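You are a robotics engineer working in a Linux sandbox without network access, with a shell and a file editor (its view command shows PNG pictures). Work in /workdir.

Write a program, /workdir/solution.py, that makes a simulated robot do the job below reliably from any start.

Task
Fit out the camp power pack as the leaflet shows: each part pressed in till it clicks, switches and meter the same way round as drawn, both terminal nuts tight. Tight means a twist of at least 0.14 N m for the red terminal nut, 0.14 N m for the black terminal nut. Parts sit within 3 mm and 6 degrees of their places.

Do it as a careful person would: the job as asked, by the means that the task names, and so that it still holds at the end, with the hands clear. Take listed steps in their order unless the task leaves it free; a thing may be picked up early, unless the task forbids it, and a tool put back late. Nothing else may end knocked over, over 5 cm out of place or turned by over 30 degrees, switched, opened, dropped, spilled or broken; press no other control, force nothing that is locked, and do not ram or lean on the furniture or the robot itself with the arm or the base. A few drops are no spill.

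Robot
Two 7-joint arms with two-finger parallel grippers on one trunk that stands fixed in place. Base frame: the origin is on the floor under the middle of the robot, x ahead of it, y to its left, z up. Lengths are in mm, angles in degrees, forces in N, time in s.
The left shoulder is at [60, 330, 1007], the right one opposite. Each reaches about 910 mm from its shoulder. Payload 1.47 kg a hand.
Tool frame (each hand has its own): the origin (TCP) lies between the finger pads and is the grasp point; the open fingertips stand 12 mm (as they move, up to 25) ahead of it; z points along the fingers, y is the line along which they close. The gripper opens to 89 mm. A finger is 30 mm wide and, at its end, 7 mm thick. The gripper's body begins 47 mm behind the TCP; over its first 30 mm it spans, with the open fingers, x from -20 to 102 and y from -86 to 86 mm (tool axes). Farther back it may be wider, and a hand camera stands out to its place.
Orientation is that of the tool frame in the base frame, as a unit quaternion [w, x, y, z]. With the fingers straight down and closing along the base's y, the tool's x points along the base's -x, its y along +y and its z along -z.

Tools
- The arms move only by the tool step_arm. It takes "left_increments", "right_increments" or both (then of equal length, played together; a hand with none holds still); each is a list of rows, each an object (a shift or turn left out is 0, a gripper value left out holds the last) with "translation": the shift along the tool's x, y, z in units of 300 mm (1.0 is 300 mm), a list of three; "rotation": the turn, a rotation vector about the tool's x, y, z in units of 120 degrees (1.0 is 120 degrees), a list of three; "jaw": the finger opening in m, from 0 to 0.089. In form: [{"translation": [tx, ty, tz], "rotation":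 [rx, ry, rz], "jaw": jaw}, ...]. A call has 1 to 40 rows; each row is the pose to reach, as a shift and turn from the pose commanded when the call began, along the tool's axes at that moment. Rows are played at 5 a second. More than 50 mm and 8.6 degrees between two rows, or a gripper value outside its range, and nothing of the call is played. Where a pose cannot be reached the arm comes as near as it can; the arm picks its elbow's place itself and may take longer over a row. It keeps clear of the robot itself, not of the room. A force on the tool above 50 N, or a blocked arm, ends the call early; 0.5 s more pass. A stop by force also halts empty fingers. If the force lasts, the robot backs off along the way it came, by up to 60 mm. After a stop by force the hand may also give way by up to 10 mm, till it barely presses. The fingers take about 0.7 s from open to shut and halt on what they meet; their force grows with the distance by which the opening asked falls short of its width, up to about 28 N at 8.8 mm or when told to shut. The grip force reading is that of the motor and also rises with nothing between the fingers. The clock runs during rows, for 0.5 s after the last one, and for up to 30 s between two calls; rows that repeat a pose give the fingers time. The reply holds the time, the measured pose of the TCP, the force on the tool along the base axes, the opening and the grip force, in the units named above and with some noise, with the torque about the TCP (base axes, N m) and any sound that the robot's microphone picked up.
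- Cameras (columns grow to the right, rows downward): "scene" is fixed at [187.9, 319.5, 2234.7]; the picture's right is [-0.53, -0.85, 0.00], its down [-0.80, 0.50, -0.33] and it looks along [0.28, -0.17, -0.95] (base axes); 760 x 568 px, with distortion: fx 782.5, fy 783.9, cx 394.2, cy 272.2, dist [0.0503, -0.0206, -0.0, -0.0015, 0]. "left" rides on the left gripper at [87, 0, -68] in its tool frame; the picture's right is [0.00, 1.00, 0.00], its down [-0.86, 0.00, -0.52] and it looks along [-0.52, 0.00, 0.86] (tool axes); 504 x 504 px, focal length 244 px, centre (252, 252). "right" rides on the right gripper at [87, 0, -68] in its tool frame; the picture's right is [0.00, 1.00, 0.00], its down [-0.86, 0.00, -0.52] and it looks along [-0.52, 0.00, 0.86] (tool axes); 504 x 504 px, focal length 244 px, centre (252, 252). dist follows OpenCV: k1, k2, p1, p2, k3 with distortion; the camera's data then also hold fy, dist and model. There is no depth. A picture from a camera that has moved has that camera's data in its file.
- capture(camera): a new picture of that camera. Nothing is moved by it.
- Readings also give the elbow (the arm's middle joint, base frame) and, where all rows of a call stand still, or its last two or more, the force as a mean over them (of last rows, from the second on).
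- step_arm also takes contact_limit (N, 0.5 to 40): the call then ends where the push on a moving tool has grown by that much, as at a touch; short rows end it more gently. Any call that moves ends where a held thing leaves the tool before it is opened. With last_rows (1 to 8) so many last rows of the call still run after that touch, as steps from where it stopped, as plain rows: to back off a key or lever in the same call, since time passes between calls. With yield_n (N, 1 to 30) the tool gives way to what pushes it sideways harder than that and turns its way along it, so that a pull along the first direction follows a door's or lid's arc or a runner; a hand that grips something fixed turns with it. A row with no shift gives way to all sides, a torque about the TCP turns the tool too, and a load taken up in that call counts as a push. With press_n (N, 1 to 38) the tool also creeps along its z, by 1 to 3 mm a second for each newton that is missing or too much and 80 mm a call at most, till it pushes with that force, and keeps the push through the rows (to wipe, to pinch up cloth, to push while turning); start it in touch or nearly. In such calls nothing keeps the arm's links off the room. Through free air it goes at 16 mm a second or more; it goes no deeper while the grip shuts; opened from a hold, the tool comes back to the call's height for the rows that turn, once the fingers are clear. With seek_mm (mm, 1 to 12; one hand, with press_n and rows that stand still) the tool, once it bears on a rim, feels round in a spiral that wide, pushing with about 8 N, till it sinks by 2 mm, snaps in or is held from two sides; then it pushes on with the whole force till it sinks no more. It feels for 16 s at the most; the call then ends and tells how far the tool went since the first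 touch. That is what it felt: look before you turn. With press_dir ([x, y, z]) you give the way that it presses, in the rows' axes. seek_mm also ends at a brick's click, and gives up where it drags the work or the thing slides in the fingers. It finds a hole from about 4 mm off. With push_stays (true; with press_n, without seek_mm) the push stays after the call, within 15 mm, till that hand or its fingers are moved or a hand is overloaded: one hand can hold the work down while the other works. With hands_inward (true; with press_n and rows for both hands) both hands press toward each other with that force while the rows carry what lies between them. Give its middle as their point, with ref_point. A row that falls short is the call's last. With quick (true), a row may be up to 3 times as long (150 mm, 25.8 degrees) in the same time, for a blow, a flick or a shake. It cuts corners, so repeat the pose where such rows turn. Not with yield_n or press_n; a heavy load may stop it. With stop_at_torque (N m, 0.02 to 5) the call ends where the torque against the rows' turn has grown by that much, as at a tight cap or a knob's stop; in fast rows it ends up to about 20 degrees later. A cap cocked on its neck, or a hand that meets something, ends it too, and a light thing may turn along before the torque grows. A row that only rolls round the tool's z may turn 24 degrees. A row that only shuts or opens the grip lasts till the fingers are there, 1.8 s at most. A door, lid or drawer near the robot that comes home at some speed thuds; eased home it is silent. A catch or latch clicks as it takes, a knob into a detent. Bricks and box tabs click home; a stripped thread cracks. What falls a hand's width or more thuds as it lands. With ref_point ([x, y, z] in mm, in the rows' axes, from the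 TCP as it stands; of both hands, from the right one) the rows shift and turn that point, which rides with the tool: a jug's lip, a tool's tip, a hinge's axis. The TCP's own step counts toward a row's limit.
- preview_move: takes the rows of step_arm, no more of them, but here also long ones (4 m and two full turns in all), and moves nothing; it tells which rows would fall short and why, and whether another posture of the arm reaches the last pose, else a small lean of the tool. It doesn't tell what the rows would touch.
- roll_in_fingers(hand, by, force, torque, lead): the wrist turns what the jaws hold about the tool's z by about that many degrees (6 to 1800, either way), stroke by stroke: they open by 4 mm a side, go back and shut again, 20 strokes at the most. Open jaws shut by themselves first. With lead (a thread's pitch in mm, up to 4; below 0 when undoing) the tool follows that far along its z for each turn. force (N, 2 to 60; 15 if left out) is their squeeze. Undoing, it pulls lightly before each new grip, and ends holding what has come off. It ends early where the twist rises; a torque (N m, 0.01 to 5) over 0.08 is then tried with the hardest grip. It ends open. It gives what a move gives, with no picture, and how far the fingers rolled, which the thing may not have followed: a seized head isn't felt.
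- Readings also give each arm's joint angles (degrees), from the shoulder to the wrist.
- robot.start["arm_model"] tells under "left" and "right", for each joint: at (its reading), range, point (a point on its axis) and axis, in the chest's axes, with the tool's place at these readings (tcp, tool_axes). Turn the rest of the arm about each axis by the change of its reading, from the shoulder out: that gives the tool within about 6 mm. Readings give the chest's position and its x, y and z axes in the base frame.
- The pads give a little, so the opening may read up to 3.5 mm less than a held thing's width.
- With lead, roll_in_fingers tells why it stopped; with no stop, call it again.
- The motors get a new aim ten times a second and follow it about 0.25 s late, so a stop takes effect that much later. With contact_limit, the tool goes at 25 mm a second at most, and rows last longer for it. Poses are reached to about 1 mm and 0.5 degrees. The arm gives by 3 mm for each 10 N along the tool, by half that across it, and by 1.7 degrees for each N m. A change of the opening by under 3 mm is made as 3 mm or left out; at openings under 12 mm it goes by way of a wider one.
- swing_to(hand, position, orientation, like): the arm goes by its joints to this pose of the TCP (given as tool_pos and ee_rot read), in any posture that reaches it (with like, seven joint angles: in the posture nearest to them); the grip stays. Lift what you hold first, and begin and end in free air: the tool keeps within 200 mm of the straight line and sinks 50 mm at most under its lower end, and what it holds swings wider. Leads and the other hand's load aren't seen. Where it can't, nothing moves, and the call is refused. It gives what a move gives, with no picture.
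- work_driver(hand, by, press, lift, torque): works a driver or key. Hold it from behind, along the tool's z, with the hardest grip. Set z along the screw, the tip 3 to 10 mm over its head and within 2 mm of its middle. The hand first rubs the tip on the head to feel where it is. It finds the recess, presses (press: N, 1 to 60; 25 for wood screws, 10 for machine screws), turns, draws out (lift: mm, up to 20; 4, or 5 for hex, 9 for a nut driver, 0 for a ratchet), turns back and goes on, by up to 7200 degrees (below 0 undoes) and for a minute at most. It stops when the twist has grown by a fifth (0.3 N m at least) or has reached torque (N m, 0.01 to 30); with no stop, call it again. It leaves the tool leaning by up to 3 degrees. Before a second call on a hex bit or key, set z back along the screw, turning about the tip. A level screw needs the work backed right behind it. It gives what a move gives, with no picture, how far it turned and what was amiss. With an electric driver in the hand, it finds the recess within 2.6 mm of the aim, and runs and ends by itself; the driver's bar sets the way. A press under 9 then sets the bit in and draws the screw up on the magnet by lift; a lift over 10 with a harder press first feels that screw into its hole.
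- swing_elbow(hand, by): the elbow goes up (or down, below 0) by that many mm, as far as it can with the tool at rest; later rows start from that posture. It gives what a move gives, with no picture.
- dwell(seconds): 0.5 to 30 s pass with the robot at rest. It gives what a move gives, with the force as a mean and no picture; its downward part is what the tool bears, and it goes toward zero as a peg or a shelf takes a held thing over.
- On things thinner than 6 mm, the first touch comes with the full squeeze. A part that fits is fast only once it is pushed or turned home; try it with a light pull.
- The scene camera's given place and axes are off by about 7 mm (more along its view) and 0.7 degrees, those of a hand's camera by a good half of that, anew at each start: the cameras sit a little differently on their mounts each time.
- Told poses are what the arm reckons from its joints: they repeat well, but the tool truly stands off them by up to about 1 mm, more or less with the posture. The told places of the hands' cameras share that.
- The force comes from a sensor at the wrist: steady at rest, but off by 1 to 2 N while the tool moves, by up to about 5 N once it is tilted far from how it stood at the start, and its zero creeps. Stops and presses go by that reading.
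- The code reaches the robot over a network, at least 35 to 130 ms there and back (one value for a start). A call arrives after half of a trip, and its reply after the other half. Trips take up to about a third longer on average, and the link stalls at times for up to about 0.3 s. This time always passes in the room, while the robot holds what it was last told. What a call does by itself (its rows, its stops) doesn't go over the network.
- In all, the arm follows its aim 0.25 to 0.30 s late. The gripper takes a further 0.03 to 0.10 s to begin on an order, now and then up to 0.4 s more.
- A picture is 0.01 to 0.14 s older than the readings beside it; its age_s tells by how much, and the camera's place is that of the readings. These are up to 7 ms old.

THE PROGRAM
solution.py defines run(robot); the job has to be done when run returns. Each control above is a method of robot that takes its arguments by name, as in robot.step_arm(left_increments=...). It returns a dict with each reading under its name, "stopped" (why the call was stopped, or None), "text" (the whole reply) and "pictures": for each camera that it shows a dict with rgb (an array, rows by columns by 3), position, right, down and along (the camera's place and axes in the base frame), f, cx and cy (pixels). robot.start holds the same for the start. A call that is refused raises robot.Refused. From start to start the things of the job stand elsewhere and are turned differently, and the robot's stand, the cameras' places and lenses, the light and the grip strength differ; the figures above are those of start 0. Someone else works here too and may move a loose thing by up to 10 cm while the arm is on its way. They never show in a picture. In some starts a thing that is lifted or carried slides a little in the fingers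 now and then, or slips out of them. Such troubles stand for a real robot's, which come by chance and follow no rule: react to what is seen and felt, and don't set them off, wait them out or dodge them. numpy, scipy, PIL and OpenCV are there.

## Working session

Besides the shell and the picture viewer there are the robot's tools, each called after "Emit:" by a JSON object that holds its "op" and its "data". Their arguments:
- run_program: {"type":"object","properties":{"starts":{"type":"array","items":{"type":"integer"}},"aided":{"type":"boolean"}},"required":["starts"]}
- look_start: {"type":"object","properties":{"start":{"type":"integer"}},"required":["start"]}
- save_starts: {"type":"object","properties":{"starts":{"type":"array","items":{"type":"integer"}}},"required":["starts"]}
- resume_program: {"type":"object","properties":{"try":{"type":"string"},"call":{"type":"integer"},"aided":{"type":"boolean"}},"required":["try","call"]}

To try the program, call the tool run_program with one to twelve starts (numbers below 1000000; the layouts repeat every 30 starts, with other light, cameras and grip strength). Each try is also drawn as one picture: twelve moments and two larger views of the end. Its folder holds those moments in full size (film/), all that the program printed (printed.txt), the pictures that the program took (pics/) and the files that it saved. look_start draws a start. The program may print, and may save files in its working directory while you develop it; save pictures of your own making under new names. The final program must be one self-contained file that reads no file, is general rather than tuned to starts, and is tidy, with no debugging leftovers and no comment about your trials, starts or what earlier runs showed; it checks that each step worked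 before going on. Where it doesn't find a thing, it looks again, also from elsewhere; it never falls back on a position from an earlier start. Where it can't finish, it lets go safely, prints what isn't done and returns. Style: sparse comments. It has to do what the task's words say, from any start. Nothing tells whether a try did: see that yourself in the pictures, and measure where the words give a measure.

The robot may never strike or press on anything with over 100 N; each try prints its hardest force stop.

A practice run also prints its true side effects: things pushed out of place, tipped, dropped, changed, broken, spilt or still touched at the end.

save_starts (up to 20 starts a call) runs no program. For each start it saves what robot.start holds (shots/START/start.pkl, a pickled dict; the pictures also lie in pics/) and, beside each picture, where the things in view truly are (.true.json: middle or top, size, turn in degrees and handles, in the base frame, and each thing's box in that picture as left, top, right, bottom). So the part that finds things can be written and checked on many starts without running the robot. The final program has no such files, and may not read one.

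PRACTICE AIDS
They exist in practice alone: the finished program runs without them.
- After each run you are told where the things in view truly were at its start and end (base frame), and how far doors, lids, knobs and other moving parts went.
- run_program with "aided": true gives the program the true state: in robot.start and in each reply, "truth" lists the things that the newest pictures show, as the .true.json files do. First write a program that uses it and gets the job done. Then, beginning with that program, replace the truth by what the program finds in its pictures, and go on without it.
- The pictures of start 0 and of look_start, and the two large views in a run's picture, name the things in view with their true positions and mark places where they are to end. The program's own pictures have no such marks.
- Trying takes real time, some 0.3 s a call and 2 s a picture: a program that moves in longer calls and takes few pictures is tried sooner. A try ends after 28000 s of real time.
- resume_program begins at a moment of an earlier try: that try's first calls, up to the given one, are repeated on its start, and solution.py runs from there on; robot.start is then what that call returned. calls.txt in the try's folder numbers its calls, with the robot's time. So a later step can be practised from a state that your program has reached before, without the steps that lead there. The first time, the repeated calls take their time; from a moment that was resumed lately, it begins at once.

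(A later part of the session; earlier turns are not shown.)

```bash
cd /workdir; ls; ls src dev; wc -l src/*.py dev/*.py; ls runs | tail -30
```

```text
dev
pics
runs
shots
solution.py
src
start0
dev:
build.py
cal2.pkl
dims.py
dims2.py
dims3.py
ex1.py
ex2.py
ex3.py
geo.py
lib0.py
log.py
off.py
ortho.py
packmeas.py
packmeas2.py
packs.pkl
pics.py
sheet.py
t_arm.py
t_cal.py
t_grasp.py
t_pack.py
tr.sh
x_base.py
x_e1.py
x_e2.py
x_e3.py
x_e4.py
x_phys.py
x_survey.py

src:
a_geom.py
b_models.py
c_view.py
d_arm.py
e_find.py
f_grasp.py
g_world.py
h_move.py
   222 src/a_geom.py
    96 src/b_models.py
   181 src/c_view.py
   154 src/d_arm.py
    57 src/e_find.py
    72 src/f_grasp.py
    43 src/g_world.py
   123 src/h_move.py
     8 dev/build.py
    55 dev/dims.py
    29 dev/dims2.py
    21 dev/dims3.py
    25 dev/ex1.py
    30 dev/ex2.py
    28 dev/ex3.py
    17 dev/geo.py
    90 dev/lib0.py
    41 dev/log.py
    51 dev/off.py
     8 dev/ortho.py
    72 dev/packmeas.py
    72 dev/packmeas2.py
    11 dev/pics.py
     7 dev/sheet.py
    19 dev/t_arm.py
    10 dev/t_cal.py
    10 dev/t_grasp.py
    13 dev/t_pack.py
    98 dev/x_base.py
    27 dev/x_e1.py
    32 dev/x_e2.py
    63 dev/x_e3.py
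    48 dev/x_e4.py
   179 dev/x_phys.py
    27 dev/x_survey.py
  2039 total
007_start1
007_start13
007_start2
007_start21
007_start4
008_start0
008_start1
008_start13
008_start21
009_start1
010_start1
011_start1
012_start1
013_start1
014_start1
015_start1
016_start1
017_start1
018_start0
018_start1
018_start10
018_start11
018_start2
018_start3
018_start4
018_start5
018_start6
018_start7
018_start8
018_start9
```

```bash
cd /workdir; cat src/a_geom.py src/b_models.py
```

```text
"""Fits out the camp power pack: nuts, outlets, meter, switches, relays, fuses, cover, key."""
import itertools

import cv2
import numpy as np
from scipy import ndimage
from scipy.spatial import ConvexHull
from scipy.spatial.transform import Rotation

HANDS = ("left", "right")
EX, EY, EZ = np.eye(3)


# ---------------------------------------------------------------- geometry

def unit(v):
    v = np.asarray(v, float)
    return v / (np.linalg.norm(v, axis=-1, keepdims=True) + 1e-12)


def rotvec(w):
    return cv2.Rodrigues(np.asarray(w, float))[0]


def rot(axis, degrees):
    return rotvec(unit(axis) * np.radians(degrees))


def turn_of(R):
    """Rotation vector of R in degrees."""
    return Rotation.from_matrix(R).as_rotvec(degrees=True)


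def angle(a, b):
    return float(np.degrees(np.arccos(np.clip(unit(a) @ unit(b), -1, 1))))


def heading(v):
    return float(np.degrees(np.arctan2(v[1], v[0])))


def wrap(a):
    return (a + 180.0) % 360.0 - 180.0


def pose(R=None, p=(0, 0, 0)):
    T = np.eye(4)
    if R is not None:
        T[:3, :3] = R
    T[:3, 3] = p
    return T


def shift(x=0.0, y=0.0, z=0.0):
    return pose(None, (x, y, z))


def inv(T):
    return pose(T[:3, :3].T, -T[:3, :3].T @ T[:3, 3])


def apply(T, P):
    return np.asarray(P, float) @ T[:3, :3].T + T[:3, 3]


def gap(A, B):
    """Distance and angle between two poses."""
    cos = (np.trace(A[:3, :3].T @ B[:3, :3]) - 1) / 2
    return float(np.linalg.norm(A[:3, 3] - B[:3, 3])), float(np.degrees(np.arccos(np.clip(cos, -1, 1))))


def blend(A, B, t):
    w = turn_of(A[:3, :3].T @ B[:3, :3])
    return pose(A[:3, :3] @ rotvec(np.radians(w) * t), A[:3, 3] + (B[:3, 3] - A[:3, 3]) * t)


def tool_axes(side, tilt=0.0):
    """Fingers down, the camera toward the heading `side`; a positive tilt raises the camera."""
    return rot(EZ, side) @ np.diag([1.0, -1.0, -1.0]) @ rot(EY, tilt)


def corners(lo, hi):
    return np.array(list(itertools.product(*zip(lo, hi))), float)


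# A block is a 5 x 3 array: three axes, the centre and the half sizes.

def block(lo, hi, grow=0.0):
    lo, hi = np.asarray(lo, float), np.asarray(hi, float)
    return np.vstack([np.eye(3), (lo + hi) / 2, np.abs(hi - lo) / 2 + grow])


def moved(blocks, T):
    """Blocks (K, 5, 3) at one pose or at each of N poses."""
    T = np.asarray(T)[..., None, :, :]
    out = blocks @ np.swapaxes(T[..., :3, :3], -1, -2)
    out[..., 3, :] += T[..., :3, 3]
    out[..., 4, :] = blocks[..., 4, :]
    return out


def block_corners(blocks):
    signs = corners(-np.ones(3), np.ones(3))
    return blocks[..., None, 3, :] + (signs * blocks[..., None, 4, :]) @ blocks[..., :3, :]


def clearance(groups, obstacles, far=60.0):
    """Lower bound of the distance from each group of blocks (N, K, 5, 3) to the obstacles."""
    out = np.full(len(groups), far)
    radius = np.linalg.norm(groups[:, :, 4], axis=-1)
    local = np.einsum("mij,nkmj->nkmi", obstacles[:, :3], groups[:, :, None, 3] - obstacles[:, 3])
    outside = np.linalg.norm(np.maximum(np.abs(local) - obstacles[:, 4], 0), axis=-1)
    n, k, m = np.nonzero(outside - radius[..., None] < far)
    a, b = groups[n, k], obstacles[m]
    R = a[:, :3] @ b[:, :3].transpose(0, 2, 1)
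    size, ha, hb = np.abs(R), a[:, 4, :, None], b[:, None, 4]
    t = a[:, :3] @ (b[:, 3] - a[:, 3])[..., None]
    by_a = np.abs(t) - ha - (size * hb).sum(2, keepdims=True)
    by_b = np.abs((t * R).sum(1, keepdims=True)) - hb - (size * ha).sum(1, keepdims=True)
    i, j = [1, 2, 0], [2, 0, 1]
    by_edges = (np.abs(t[:, j] * R[:, i] - t[:, i] * R[:, j]) - ha[:, i] * size[:, j] - ha[:, j] * size[:, i]
                - hb[..., i] * size[..., j] - hb[..., j] * size[..., i])
    by_edges = np.where(size < 0.999, by_edges / np.sqrt(np.maximum(1 - R ** 2, 1e-6)), -np.inf)
    np.minimum.at(out, n, np.maximum(np.maximum(by_a.max((1, 2)), by_b.max((1, 2))), by_edges.max((1, 2))))
    return out


# ---------------------------------------------------------------- shapes

class Solid:
    """A convex solid lofted through rings of points; a single ring is a flat mark."""

    def __init__(self, rings, colour, smooth=False):
        rings = np.asarray(rings, float)
        self.colour, self.flat, self.round = colour, len(rings) == 1, smooth
        if self.flat:
            rings = np.array([rings[0], rings[0] + 0.04 * EZ])
        self.points = rings.reshape(-1, 3)
        count, n = rings.shape[:2]
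        after = np.roll(rings, -1, 1)
        sides = unit(np.cross(after[:-1] - rings[:-1], rings[1:] - rings[:-1]))
        normals = np.vstack([sides.reshape(-1, 3), -EZ, EZ])
        anchors = np.vstack([rings[:-1].reshape(-1, 3), rings[0, 0], rings[-1, 0]])
        self.planes = np.c_[normals, (normals * anchors).sum(1)]
        bands = np.concatenate([np.tile(-EZ, (1, n, 1)), sides, np.tile(EZ, (1, n, 1))])
        edges = []
        for k in range(1 if self.flat else 0, count):
            outer = np.tile(-EZ, (n, 1)) if self.flat else bands[k]
            sharp = np.full(n, float(k in (0, count - 1) or not smooth))
            edges.append(np.c_[rings[k], after[k], outer, bands[k + 1], sharp])
        for k in range(0 if self.flat else count - 1):
            sharp = np.full(n, float(not smooth))
            edges.append(np.c_[rings[k], rings[k + 1], sides[k], np.roll(sides[k], 1, 0), sharp])
        self.edges = np.vstack(edges)
        self.lo, self.hi = self.points.min(0), self.points.max(0)

    def tint(self, paint):
        return paint if self.colour == "paint" else self.colour

    def entry(self, origin, directions):
        """Ray parameter at which each ray enters the solid, infinite where it misses."""
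        out = np.full(len(directions), np.inf)
        to = (self.lo + self.hi) / 2 - origin
        near = to @ to - (unit(directions) @ to) ** 2 <= np.sum((self.hi - self.lo) ** 2) / 4
        if near.any():
            slope = directions[near] @ self.planes[:, :3].T
            slope[np.abs(slope) < 1e-9] = 1e-9
            t = (self.planes[:, 3] - self.planes[:, :3] @ origin) / slope
            first = np.where(slope < 0, t, -np.inf).max(1)
            last = np.where(slope > 0, t, np.inf).min(1)
            out[near] = np.where((first < last) & (first > 0), first, np.inf)
        return out


def levels(z, chamfer):
    if np.isscalar(z):
        return [(z, 0.0)]
    low, high = chamfer
    steps = [(z[0], low), (z[0] + low, 0.0), (z[1] - high, 0.0), (z[1], high)]
    return steps[0 if low else 1:4 if high else 3]


def box(sx, sy, z, colour, at=(0, 0), chamfer=(0, 0)):
    signs = np.array([(1, 1), (-1, 1), (-1, -1), (1, -1)])
    return Solid([np.c_[signs * (sx / 2 - c, sy / 2 - c) + at, np.full(4, h)]
                  for h, c in levels(z, chamfer)], colour)


def disc(d, z, colour, at=(0, 0), chamfer=(0, 0), n=32):
    a = np.arange(n) * 2 * np.pi / n
    ring = np.c_[np.cos(a), np.sin(a)] * (1 + np.pi ** 2 / (3 * n * n))
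    return Solid([np.c_[ring * (d / 2 - c) + at, np.full(n, h)] for h, c in levels(z, chamfer)],
                 colour, smooth=True)


class Shape:
    """Solids with sample points along their edges."""

    def __init__(self, solids, spacing=1.6):
        self.solids = solids
        self.points = np.vstack([s.points for s in solids])
        self.lo, self.hi = self.points.min(0), self.points.max(0)
        self.middle = (self.lo + self.hi) / 2
        self.blocks = np.array([block(s.lo, s.hi) for s in solids if not s.flat])
        self.edges = np.vstack([s.edges for s in solids])
        owner = np.concatenate([np.full(len(s.edges), i) for i, s in enumerate(solids)])
        a, b = self.edges[:, 0:3], self.edges[:, 3:6]
        length = np.linalg.norm(b - a, axis=1)
        counts = np.where(length < 2.0, length > 1.9, np.maximum(1, length // spacing)).astype(int)
        counts[(length < 2.0) & (np.abs(b - a)[:, 2] < 1e-6) & (np.arange(len(a)) % 2 == 0)] = 1
        self.edge = np.repeat(np.arange(len(a)), counts)
        t = np.concatenate([(np.arange(c) + 1) / (c + 1) for c in counts])
        self.sample = a[self.edge] + (b - a)[self.edge] * t[:, None]
        self.tangent = unit(b - a)[self.edge]
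        self.faces = self.edges[self.edge, 6:12].reshape(-1, 2, 3)
        self.sharp = self.edges[self.edge, 12] > 0
        self.owner = owner[self.edge]

    def cast(self, origin, directions):
        t = np.array([s.entry(origin, directions) for s in self.solids])
        first = t.min(0)
        return first, np.where(np.isfinite(first), t.argmin(0), -1)


# ---------------------------------------------------------------- the kit

TABLE, PACK_HEIGHT = 740.0, 85.0

# Colours as multiples of the table's; "paint" stands for the colour of the single part.
COLOURS = {name: np.array(rgb) for name, rgb in dict(
    table=(1, 1, 1), face=(0.85, 0.85, 0.9), black=(0.33, 0.33, 0.35), white=(1.4, 1.4, 1.4),
    grey=(1.1, 1.1, 1.1), red=(1.25, 0.42, 0.38), green=(0.38, 0.87, 0.47), blue=(0.52, 0.73, 1.1),
    yellow=(1.4, 1.25, 0.4), orange=(1.4, 0.85, 0.4), wood=(1.15, 0.97, 0.7), hole=(0.42, 0.28, 0.24),
    brass=(1.3, 1.1, 0.35), clear=(0.95, 1.0, 1.05), case=(0.8, 0.38, 0.22), paper=(1.3, 1.28, 1.28)).items()}


class Kind:
    """A kind of thing, its z axis as when fitted.

    `downs`: rough directions that may point down at rest. `turns`: how many ways round look
    alike (0: any). `foot` and `head`: the solid to grip at either end, and the height that
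    the pads must stay under or over. `sink`: depth of its lower end under the pack's face.
    """

    def __init__(self, name, solids, downs, turns, foot=None, head=None, sink=0.0):
        self.name, self.shape, self.turns = name, Shape(solids), turns
        self.foot, self.head, self.sink = foot, head, sink
        facets = ConvexHull(self.shape.points).equations
        self.rests = []
        for down in downs:
            facet = facets[np.argmax(facets[:, :3] @ unit(down))]
            R = Rotation.align_vectors([-EZ], [facet[:3]])[0].as_matrix()
            middle = R @ self.shape.middle
            self.rests.append(pose(R, (-middle[0], -middle[1], -facet[3])))


def outlet(name, turns, marks):
    solids = [disc(28, (0, 17), "paint", chamfer=(1.2, 0)), disc(36, (17, 29), "paint", chamfer=(0, 1))]
    return Kind(name, solids + marks, [-EZ, (1, 0, -0.25), EZ], turns, (0, 15.0), (1, 19.0), 17.0)


NUT = Kind("nut", [disc(28, (0, 18), "paint"), disc(10.5, 18, "hole")],
           [-EZ, EX], 0, (0, 7.0), (0, 10.5), -5.0)
LIGHTER = outlet("lighter outlet", 0, [disc(23.2, 29, "white"), disc(20.7, 29.05, "black")])
USB = outlet("USB outlet", 2, [box(11.6, 4, 29, "black", (0, y)) for y in (-5, 5)])
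METER = outlet("volt meter", 1, [box(24, 11, 29, "black", (0, 4.8))])
SWITCH = Kind("switch", [box(18, 26, (0, 17), "black", chamfer=(1.2, 0)), box(24, 32, (17, 26), "black"),
                         box(17, 24, (26, 29.5), "paint"), box(10, 3.5, 29.5, "white", (0, 7.5))],
              [(1, 0, -0.19), (-1, 0, -0.19), -EZ, (0, 1, -0.19), (0, -1, -0.19), EZ],
              1, (0, 15.0), (1, 18.7), 17.0)
RELAY = Kind("relay", [box(22, 22, (0, 12), "black", chamfer=(1.2, 0)), box(28, 28, (12, 37), "paint")],
             [EX, -EZ, EZ], 4, (1, 22.0), (1, 26.0), 12.0)
FUSE = Kind("fuse", [box(9, 29, (12, 34), "paint", chamfer=(1.3, 0))]
            + [box(0.9, 8, (0, 12), "white", (0, y)) for y in (-8, 8)],
            [EX, EY, EZ], 2, (0, 21.5), (0, 25.0), 22.0)
COVER = Kind("cover", [box(190, 42, (0, 20), "paint")], [-EZ], 2, (0, 6.0), (0, 10.0))
KEY = Kind("key", [disc(14, (0, 17), "paint", chamfer=(1.2, 0)), disc(24, (17, 21), "paint"),
                   box(33.5, 7.6, (21, 41), "paint", chamfer=(0.8, 0.8))],
           [(0, 1, 0.4), EX, EZ, -EZ], 2, (0, 15.0), (2, 25.0), 17.0)
RACK = Kind("rack", [box(240, 56, (0, 22), "paint")]
            + [box(11, 31, 22, "hole", (x, 0)) for x in range(-100, 101, 40)], [-EZ], 2)
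BLOCK = Kind("block", [box(50, 50, (0, 24), "paint"), disc(16, 24, "hole")], [-EZ], 4)

# The leaflet's steps in order: kind, colour, and place on the pack's face.
STEPS = ([(NUT, "red", 75, 68), (NUT, "black", 135, 68), (LIGHTER, "black", -130, 68),
          (LIGHTER, "black", -80, 68), (USB, "blue", -30, 68), (METER, "white", 20, 68)]
         + [(SWITCH, c, -130 + 45 * k, 6) for k, c in enumerate(("blue", "yellow", "green", "red"))]
         + [(RELAY, "grey", 60, 6), (RELAY, "grey", 115, 6)]
         + [(FUSE, c, -130 + 31 * k, -62)
            for k, c in enumerate(("yellow", "yellow", "green", "orange", "red", "blue"))]
         + [(COVER, "clear", -52.5, -62), (KEY, "red", 115, -62)])


def pack_shape():
    """The empty pack; its origin is the middle of its face, x runs along the rows."""
    solids = [box(320, 200, (-PACK_HEIGHT, 0), "face")]
    solids += [disc(6, 0, "white", (x, y)) for x in (-154.4, 154.4) for y in (-94.2, 94.2)]
    solids += [box(195, 3, (0, 5), "black", (-52.5, -62 + y)) for y in (-23.6, 23.6)]
    solids += [box(3, 44.2, (0, 5), "black", (-52.5 + x, -62)) for x in (-96, 96)]
    for kind, colour, x, y in STEPS:
        if kind is NUT:
            solids += [disc(28, (0, 5), colour, (x, y)), disc(8, (5, 17), "brass", (x, y), (0, 1))]
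        elif kind is SWITCH:
            solids += [box(18.7, 26.7, 0, "hole", (x, y)), box(22, 5, 0, colour, (x, y - 21))]
        elif kind is RELAY:
            solids += [box(22.7, 22.7, 0, "black", (x, y))]
        elif kind is FUSE:
            solids += [box(9.65, 29.6, 0, "hole", (x, y)), box(6, 7, 0, colour, (x - 11, y - 32.7))]
        elif kind is not COVER:
            solids += [disc(14.7 if kind is KEY else 28.7, 0, "hole", (x, y))]
    return Shape(solids, 2.5)


PACK = pack_shape()

# The leaflet on its stand; the origin is the middle of its lower edge.
LEAFLET = Shape([box(420, 297, (-3, 0), "paper", (0, 148.5))], 6.0)
LEAFLET_SLOPE = 52.0
```

```bash
cd /workdir; cat src/c_view.py src/d_arm.py
```

```text
# ---------------------------------------------------------------- pictures

class Camera:
    """What has been learnt about one hand camera."""

    def __init__(self):
        self.offset = np.zeros(6)
        self.grey = None


class View:
    """One picture, with colours scaled so that the table is 1."""

    def __init__(self, picture, camera, tool, robot):
        self.camera, self.tool, self.robot = camera, tool, robot
        self.rgb = picture["rgb"]
        self.f, self.centre = picture["f"], np.array([picture["cx"], picture["cy"]])
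        u, _, vt = np.linalg.svd(np.column_stack([picture["right"], picture["down"], picture["along"]]))
        self.told = pose(u @ vt, picture["position"])
        self.size = np.array(self.rgb.shape[1::-1])
        self.nudge = np.zeros(3)
        self.update()

    def placed(self, offset, nudge):
        return shift(*nudge) @ self.told @ pose(rotvec(offset[3:]), offset[:3])

    def update(self):
        self.pose = self.placed(self.camera.offset, self.nudge)
        self.eye = self.pose[:3, 3]
        grey = self.camera.grey if self.camera.grey is not None else np.median(self.rgb, (0, 1))
        self.image = cv2.GaussianBlur((self.rgb / grey).astype(np.float32), (0, 0), 0.6)
        self.hidden = self.mask(block_corners(self.robot), 2)

    def project(self, P, T=None):
        T = self.pose if T is None else T
        local = (P - T[:3, 3]) @ T[:3, :3]
        return local[..., :2] / np.maximum(local[..., 2:], 1e-3) * self.f + self.centre - 0.5

    def rays(self, uv):
        flat = (np.asarray(uv, float) + 0.5 - self.centre) / self.f
        return np.concatenate([flat, np.ones_like(flat[..., :1])], -1) @ self.pose[:3, :3].T

    def on_plane(self, uv, z):
        d = self.rays(uv)
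        return self.eye + d * ((z - self.eye[2]) / np.minimum(d[..., 2:], -1e-3))

    def inside(self, uv, margin=2):
        return np.all((uv >= margin) & (uv <= self.size - 1 - margin), axis=-1)

    def read(self, uv, image=None, method=cv2.INTER_LINEAR):
        uv = np.asarray(uv, np.float32)
        if not uv.size:
            return np.zeros(uv.shape[:2] + (3,))
        return cv2.remap(self.image if image is None else image, uv[..., 0], uv[..., 1], method,
                         borderMode=cv2.BORDER_REPLICATE)

    def hull(self, P):
        depth = (P - self.eye) @ self.pose[:3, 2] - 10
        if np.any(depth < 0):
            i, j = np.nonzero((depth[:, None] > 0) & (depth < 0))
            P = np.vstack([P[depth > 0], P[i] + (P[j] - P[i]) * (depth[i] / (depth[i] - depth[j]))[:, None]])
        return cv2.convexHull(self.project(P).astype(np.float32))[:, 0]

    def mask(self, bodies, grow=0):
        """Pixels covered by convex bodies, each given by its points."""
        out = np.zeros(self.rgb.shape[:2], np.uint8)
        for P in bodies:
            if np.any((P - self.eye) @ self.pose[:3, 2] > 10):
                cv2.fillConvexPoly(out, np.round(self.hull(P) * 16).astype(np.int32), 1, shift=4)
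        if grow:
            out = cv2.dilate(out, cv2.getStructuringElement(cv2.MORPH_ELLIPSE, (2 * grow + 1,) * 2))
        return out > 0


class Outline:
    """The edges of a shape that a view should show, and the colour step expected across each."""

    def __init__(self, view, shape, T, paint=None, blockers=(), hidden=None, ground="table"):
        eye = apply(inv(T), view.eye)
        sight = shape.sample - eye
        facing = np.einsum("nij,nj->ni", shape.faces, unit(sight)) < -0.03
        rim = facing[:, 0] != facing[:, 1]
        flat = np.array([s.flat for s in shape.solids])[shape.owner]
        keep = np.where(flat, facing[:, 1], rim | (facing.all(1) & shape.sharp))
        P = apply(T, shape.sample)
        uv = view.project(P)
        keep &= view.inside(uv, 4) & ((P - view.eye) @ view.pose[:3, 2] > 20)
        px = np.clip(np.round(uv), 0, view.size - 1).astype(int)
        keep &= ~(view.hidden if hidden is None else hidden)[px[:, 1], px[:, 0]]
        i = np.flatnonzero(keep)
        reach = np.linalg.norm(sight[i], axis=1)
        i = i[shape.cast(eye, sight[i])[0] > 1 - 0.3 / reach]
        for other, where in blockers:
            start = apply(inv(where), view.eye)
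            i = i[other.cast(start, apply(inv(where), P[i]) - start)[0] > 0.995]
        along = view.project(P[i] + shape.tangent[i] @ T[:3, :3].T * 0.2) - uv[i]
        long_enough = np.linalg.norm(along, axis=1) > 0.06 * view.f / np.linalg.norm(sight[i], axis=1)
        i, along = i[long_enough], unit(along[long_enough])
        self.view, self.index, self.points = view, i, shape.sample[i]
        self.uv, self.normal = uv[i], np.c_[along[:, 1], -along[:, 0]]
        palette = np.array([COLOURS[s.tint(paint)] for s in shape.solids] + [COLOURS[ground]])
        sides = []
        for sign in (1, -1):
            d = view.rays(self.uv + sign * 1.3 * self.normal)
            t, hit = shape.cast(eye, d @ T[:3, :3])
            colour = palette[hit]
            for other, where in blockers:
                behind = other.cast(apply(inv(where), view.eye), d @ where[:3, :3])[0] < t
                colour[behind] = COLOURS[other.solids[0].colour]
            sides.append(colour)
        self.step = sides[0] - sides[1]
        self.contrast = np.linalg.norm(self.step, axis=1)

    def search(self, reach):
        """Finds each edge across its line; returns the image points and their weights."""
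        s = np.arange(-reach - 0.5, reach + 0.6, 0.25)
        values = self.view.read(self.uv[:, None] + self.normal[:, None] * s[:, None], method=cv2.INTER_CUBIC)
        slope = values[:, 4:] - values[:, :-4]
        s = s[2:-2]
        known = self.contrast > 0.3
        strength = np.where(known[:, None], np.einsum("nsc,nc->ns", slope, unit(self.step)),
                            np.linalg.norm(slope, axis=2))
        best = (strength * np.exp(-0.35 * (s / reach) ** 2)).argmax(1)
        rows = np.arange(len(best))
        for _ in range(3):
            best = np.clip(best, 1, len(s) - 2)
            best += np.sign(strength[rows, best + 1] - strength[rows, best - 1]).astype(int) * (
                np.maximum(strength[rows, best + 1], strength[rows, best - 1]) > strength[rows, best])
        peak = (best > 0) & (best < len(s) - 1)
        best = np.clip(best, 1, len(s) - 2)
        a, b, c = (strength[rows, best + k] for k in (-1, 0, 1))
        self.offset = s[best] + 0.25 * np.clip(0.5 * (a - c) / np.minimum(a - 2 * b + c, -1e-6), -1, 1)
        self.weight = peak * np.clip((b - 0.025) / 0.12, 0, 1) * np.where(known, 1.0, 0.5)
        self.found = self.uv + self.normal * self.offset[:, None]
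        return self

    def error(self, T, camera=None):
        return ((self.view.project(apply(T, self.points), camera) - self.found) * self.normal).sum(1)

    def support(self):
        """Share of the expected edges that the picture shows in their place."""
        if len(self.uv) < 8:
            return 0.0
        self.search(2.0)
        full = np.where(self.contrast > 0.3, 1.0, 0.25)
        hit = np.minimum(self.weight * 2.5, 1) * np.exp(-(self.offset / 0.9) ** 2)
        return float((hit * full).sum() / full.sum())


def refine(outlines, shape, T, sigma, reaches=(4, 3, 2, 1.5), axes=None):
    """Moves a pose until the shape's edges meet those in the pictures.

    `outlines(T)` gives the outlines at a pose; `sigma` is the doubt about the given pose,
    in mm along and degrees about `axes` through the shape's middle.
    """
    frame = pose(np.eye(3) if axes is None else axes, apply(T, shape.middle))
    local = inv(frame) @ T
    sigma = np.asarray(sigma, float)

    def at(x):
        return frame @ pose(rotvec(np.radians(x[3:])), x[:3]) @ local

    x = np.zeros(6)
    for reach in reaches:
        lines = [o.search(reach) for o in outlines(at(x)) if len(o.uv) >= 4]
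        if not lines:
            break
        weight = np.concatenate([o.weight for o in lines])

        def errors(x):
            return np.concatenate([o.error(at(x)) for o in lines])

        J = np.column_stack([(errors(x + d) - errors(x)) / 0.02 for d in np.eye(6) * 0.02])
        for scale in np.linspace(reach * 0.5, max(0.35, reach * 0.22), 4):
            r = errors(x)
            w = weight / (1 + (r / scale) ** 2) ** 2 / 0.8 ** 2
            H = J.T @ (J * w[:, None]) + np.diag(sigma ** -2)
            x = x - np.linalg.solve(H, J.T @ (w * r) + x / sigma ** 2)
    return at(x)


# ---------------------------------------------------------------- the arms

LENS = pose(np.column_stack([EY, (-0.857, 0, -0.515), (-0.515, 0, 0.857)]), (87, 0, -68))
WIDE_OPEN = 88.0


def other(hand):
    return HANDS[hand == "left"]


def tip(opening):
    """How far the fingertips stand ahead of the TCP."""
    return 12.0 + 55.0 * (np.sqrt(1 - ((opening / 2 - 8.2) / 55.0) ** 2) - 0.752)


def hand_blocks(opening):
    """The hand in its tool frame; the pads and their backs come first."""
    h, t = opening / 2, tip(opening)
    finger = [((-15, h, t - 37), (15, h + 7, t)), ((-11, h + 7, t - 37), (11, h + 14, t - 5)),
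              ((-16, h, t - 72), (16, h + 25, t - 37)), ((-13, h + 25, t - 112), (13, 62 + 0.65 * h, t - 50))]
    flip = np.array([1, -1, 1])
    out = [block(np.array(lo) * f, np.array(hi) * f) for lo, hi in finger for f in (1, flip)]
    body = [((-24, -58, -90), (24, 58, -47)), ((-38, -56, -175), (38, 56, -90)),
            ((-62, -22, -128), (-24, 22, -75)), ((74, -19, -105), (118, 19, -62)),
            ((36, -8, -130), (90, 8, -85)), ((-42, -42, -290), (42, 42, -175))]
    return np.array(out + [block(lo, hi, 2.0) for lo, hi in body])


def beams(a, b, radius):
    """Blocks round the lines from points a to points b."""
    x = unit(b - a)
    y = unit(np.cross(x, (0.02, 0.03, 1.0)))
    half = np.full(a.shape, float(radius))
    half[:, 0] = np.linalg.norm(b - a, axis=1) / 2 + 0.8 * radius
    return np.stack([x, y, np.cross(x, y), (a + b) / 2, half], 1)


class Arm:
    """Kinematics of one arm, for many postures at once."""

    def __init__(self, model, chest):
        self.points, self.axes = np.array(model["point"]) + chest, unit(model["axis"])
        self.at, self.limits = np.array(model["at"]), np.array(model["range"]).T
        self.tool = pose(np.array(model["tool_axes"]).T, np.array(model["tcp"]) + chest)
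        self.cross = np.cross(np.eye(3), self.axes[:, None])
        self.shoulder, self.sign = self.points[0], np.sign(self.axes[0, 2])

    def forward(self, q):
        """Tool poses, and a point on each joint's axis with its direction."""
        turn = np.radians(q - self.at)[..., None, None]
        steps = np.tile(np.eye(4), (len(q), 7, 1, 1))
        steps[..., :3, :3] += np.sin(turn) * self.cross + (1 - np.cos(turn)) * (self.cross @ self.cross)
        steps[..., :3, 3] = self.points - np.einsum("njab,jb->nja", steps[..., :3, :3], self.points)
        for k in range(1, 7):
            steps[:, k] = steps[:, k - 1] @ steps[:, k]
        points = np.einsum("njab,jb->nja", steps[..., :3, :3], self.points) + steps[..., :3, 3]
        return steps[:, 6] @ self.tool, points, np.einsum("njab,jb->nja", steps[..., :3, :3], self.axes)

    def links(self, q):
        """Blocks round the wrist and the forearm."""
        T, points, _ = self.forward(q)
        wrist = points[:, 5]
        on_axis = T[:, :3, 3] + T[:, :3, 2] * ((wrist - T[:, :3, 3]) * T[:, :3, 2]).sum(1, keepdims=True)
        return np.stack([beams(on_axis, wrist, 46), beams(wrist, points[:, 3], 60)], 1)

    def seed(self, T):
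        to = T[:, :3, 3] - 247 * T[:, :3, 2] - self.shoulder
        q = np.tile([0.0, 10, 0, 95, 0, 70, 0], (len(T), 1))
        q[:, 0] = self.sign * np.degrees(np.arctan2(to[:, 1], to[:, 0]))
        now, _, axes = self.forward(q)
        rest = Rotation.from_matrix(T[:, :3, :3] @ now[:, :3, :3].transpose(0, 2, 1)).as_quat()
        q[:, 6] = wrap(2 * np.degrees(np.arctan2((rest[:, :3] * axes[:, 6]).sum(1), rest[:, 3])))
        return q

    def solve(self, T, seed=None):
        """Postures for tool poses, and the strain of each (infinite where out of reach)."""
        T = np.asarray(T).reshape(-1, 4, 4)
        q = self.seed(T) if seed is None else np.array(np.broadcast_to(seed, (len(T), 7)), float)
        for k in range(24):
            now, points, axes = self.forward(q)
            miss = np.c_[(T[:, :3, 3] - now[:, :3, 3]) / 300,
                         Rotation.from_matrix(T[:, :3, :3] @ now[:, :3, :3].transpose(0, 2, 1)).as_rotvec()]
            J = np.concatenate([np.cross(axes, now[:, None, :3, 3] - points) / 300, axes], 2)
            ease = -np.radians(q) * (0, 0, 0.5, 0, 0.2, 0, 0) * (k < 16 and seed is None)
            square = J.transpose(0, 2, 1) @ J + 0.002 * np.eye(6)
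            step = ease + (J @ np.linalg.solve(square, (miss - (ease[:, None] @ J)[:, 0])[..., None]))[..., 0]
            q += np.degrees(step) * np.minimum(1, 0.4 / (np.abs(step).max(1, keepdims=True) + 1e-9))
            q[:, 3] = np.maximum(q[:, 3], 27)
            if seed is None:
                q[:, 6] = wrap(q[:, 6])
        spare = np.minimum(q - self.limits[0], self.limits[1] - q).min(1)
        strain = (np.maximum(0, 25 - spare) / 12 + np.maximum(0, 62 - q[:, 3]) / 12
                  + np.maximum(0, 25 - q[:, 5]) / 15 + np.abs(q[:, 4]) / 90 + np.abs(q[:, 6]) / 400)
        reached = (np.linalg.norm(miss, axis=1) < 0.003) & (spare > 5) & (q[:, 3] > 32) & (np.abs(q[:, 0]) < 125)
        return q, np.where(reached, strain, np.inf)


class Body:
    """The robot and its latest readings."""

    def __init__(self, robot):
        self.robot, self.now = robot, dict(robot.start)
        chest = np.array(robot.start["chest position"])
        self.arms = {h: Arm(robot.start["arm_model"][h], chest) for h in HANDS}
        self.cameras = {h: Camera() for h in HANDS}

    def call(self, name, **arguments):
        reply = getattr(self.robot, name)(**arguments)
        self.now.update(reply)
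        return reply

    def tool(self, hand):
        w, x, y, z = self.now[hand + "_ee_rot"]
        return pose(Rotation.from_quat([x, y, z, w]).as_matrix(), self.now[hand + "_tool_pos"])

    def joints(self, hand):
        return np.array(self.now[hand + "_joint angles"], float)

    def opening(self, hand):
        return float(self.now[hand + "_opening"])

    def force(self, hand):
        return np.array(self.now[hand + "_ft_force"], float)

    def blocks(self, hand):
        return np.concatenate([moved(hand_blocks(self.opening(hand)), self.tool(hand)),
                               self.arms[hand].links(self.joints(hand)[None])[0]])

    def line(self, hand, goal, speed=200.0, jaw=None, hold=0, **options):
        """Moves the tool straight to a pose."""
        step = inv(self.tool(hand)) @ goal
        shove, turn = step[:3, 3], turn_of(step[:3, :3])
        count = int(np.clip(np.ceil(max(np.linalg.norm(shove) / speed * 5, np.linalg.norm(turn) / 8)), 1, 40 - hold))
        grip = {} if jaw is None else {"jaw": float(np.clip(jaw, 0, WIDE_OPEN)) / 1000}
        rows = [dict(translation=(shove * k / count / 300).tolist(), rotation=(turn * k / count / 120).tolist(),
                     **grip) for k in range(1, count + 1)]
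        return self.call("step_arm", **{hand + "_increments": rows + rows[-1:] * hold}, **options)

    def jaws(self, hand, opening):
        row = {"jaw": float(np.clip(opening, 0, WIDE_OPEN)) / 1000}
        return self.call("step_arm", **{hand + "_increments": [row, row]})

    def swing(self, hand, goal, q):
        x, y, z, w = Rotation.from_matrix(goal[:3, :3]).as_quat().tolist()
        return self.call("swing_to", hand=hand, position=goal[:3, 3].tolist(), orientation=[w, x, y, z],
                         like=[float(a) for a in q])

    def picture(self, hand):
        self.call("dwell", seconds=0.5)
        picture = self.call("capture", camera=hand)["pictures"][hand]
        in_sight = np.concatenate([self.blocks(hand)[:9], self.blocks(other(hand))])
        return View(picture, self.cameras[hand], self.tool(hand), in_sight)
```

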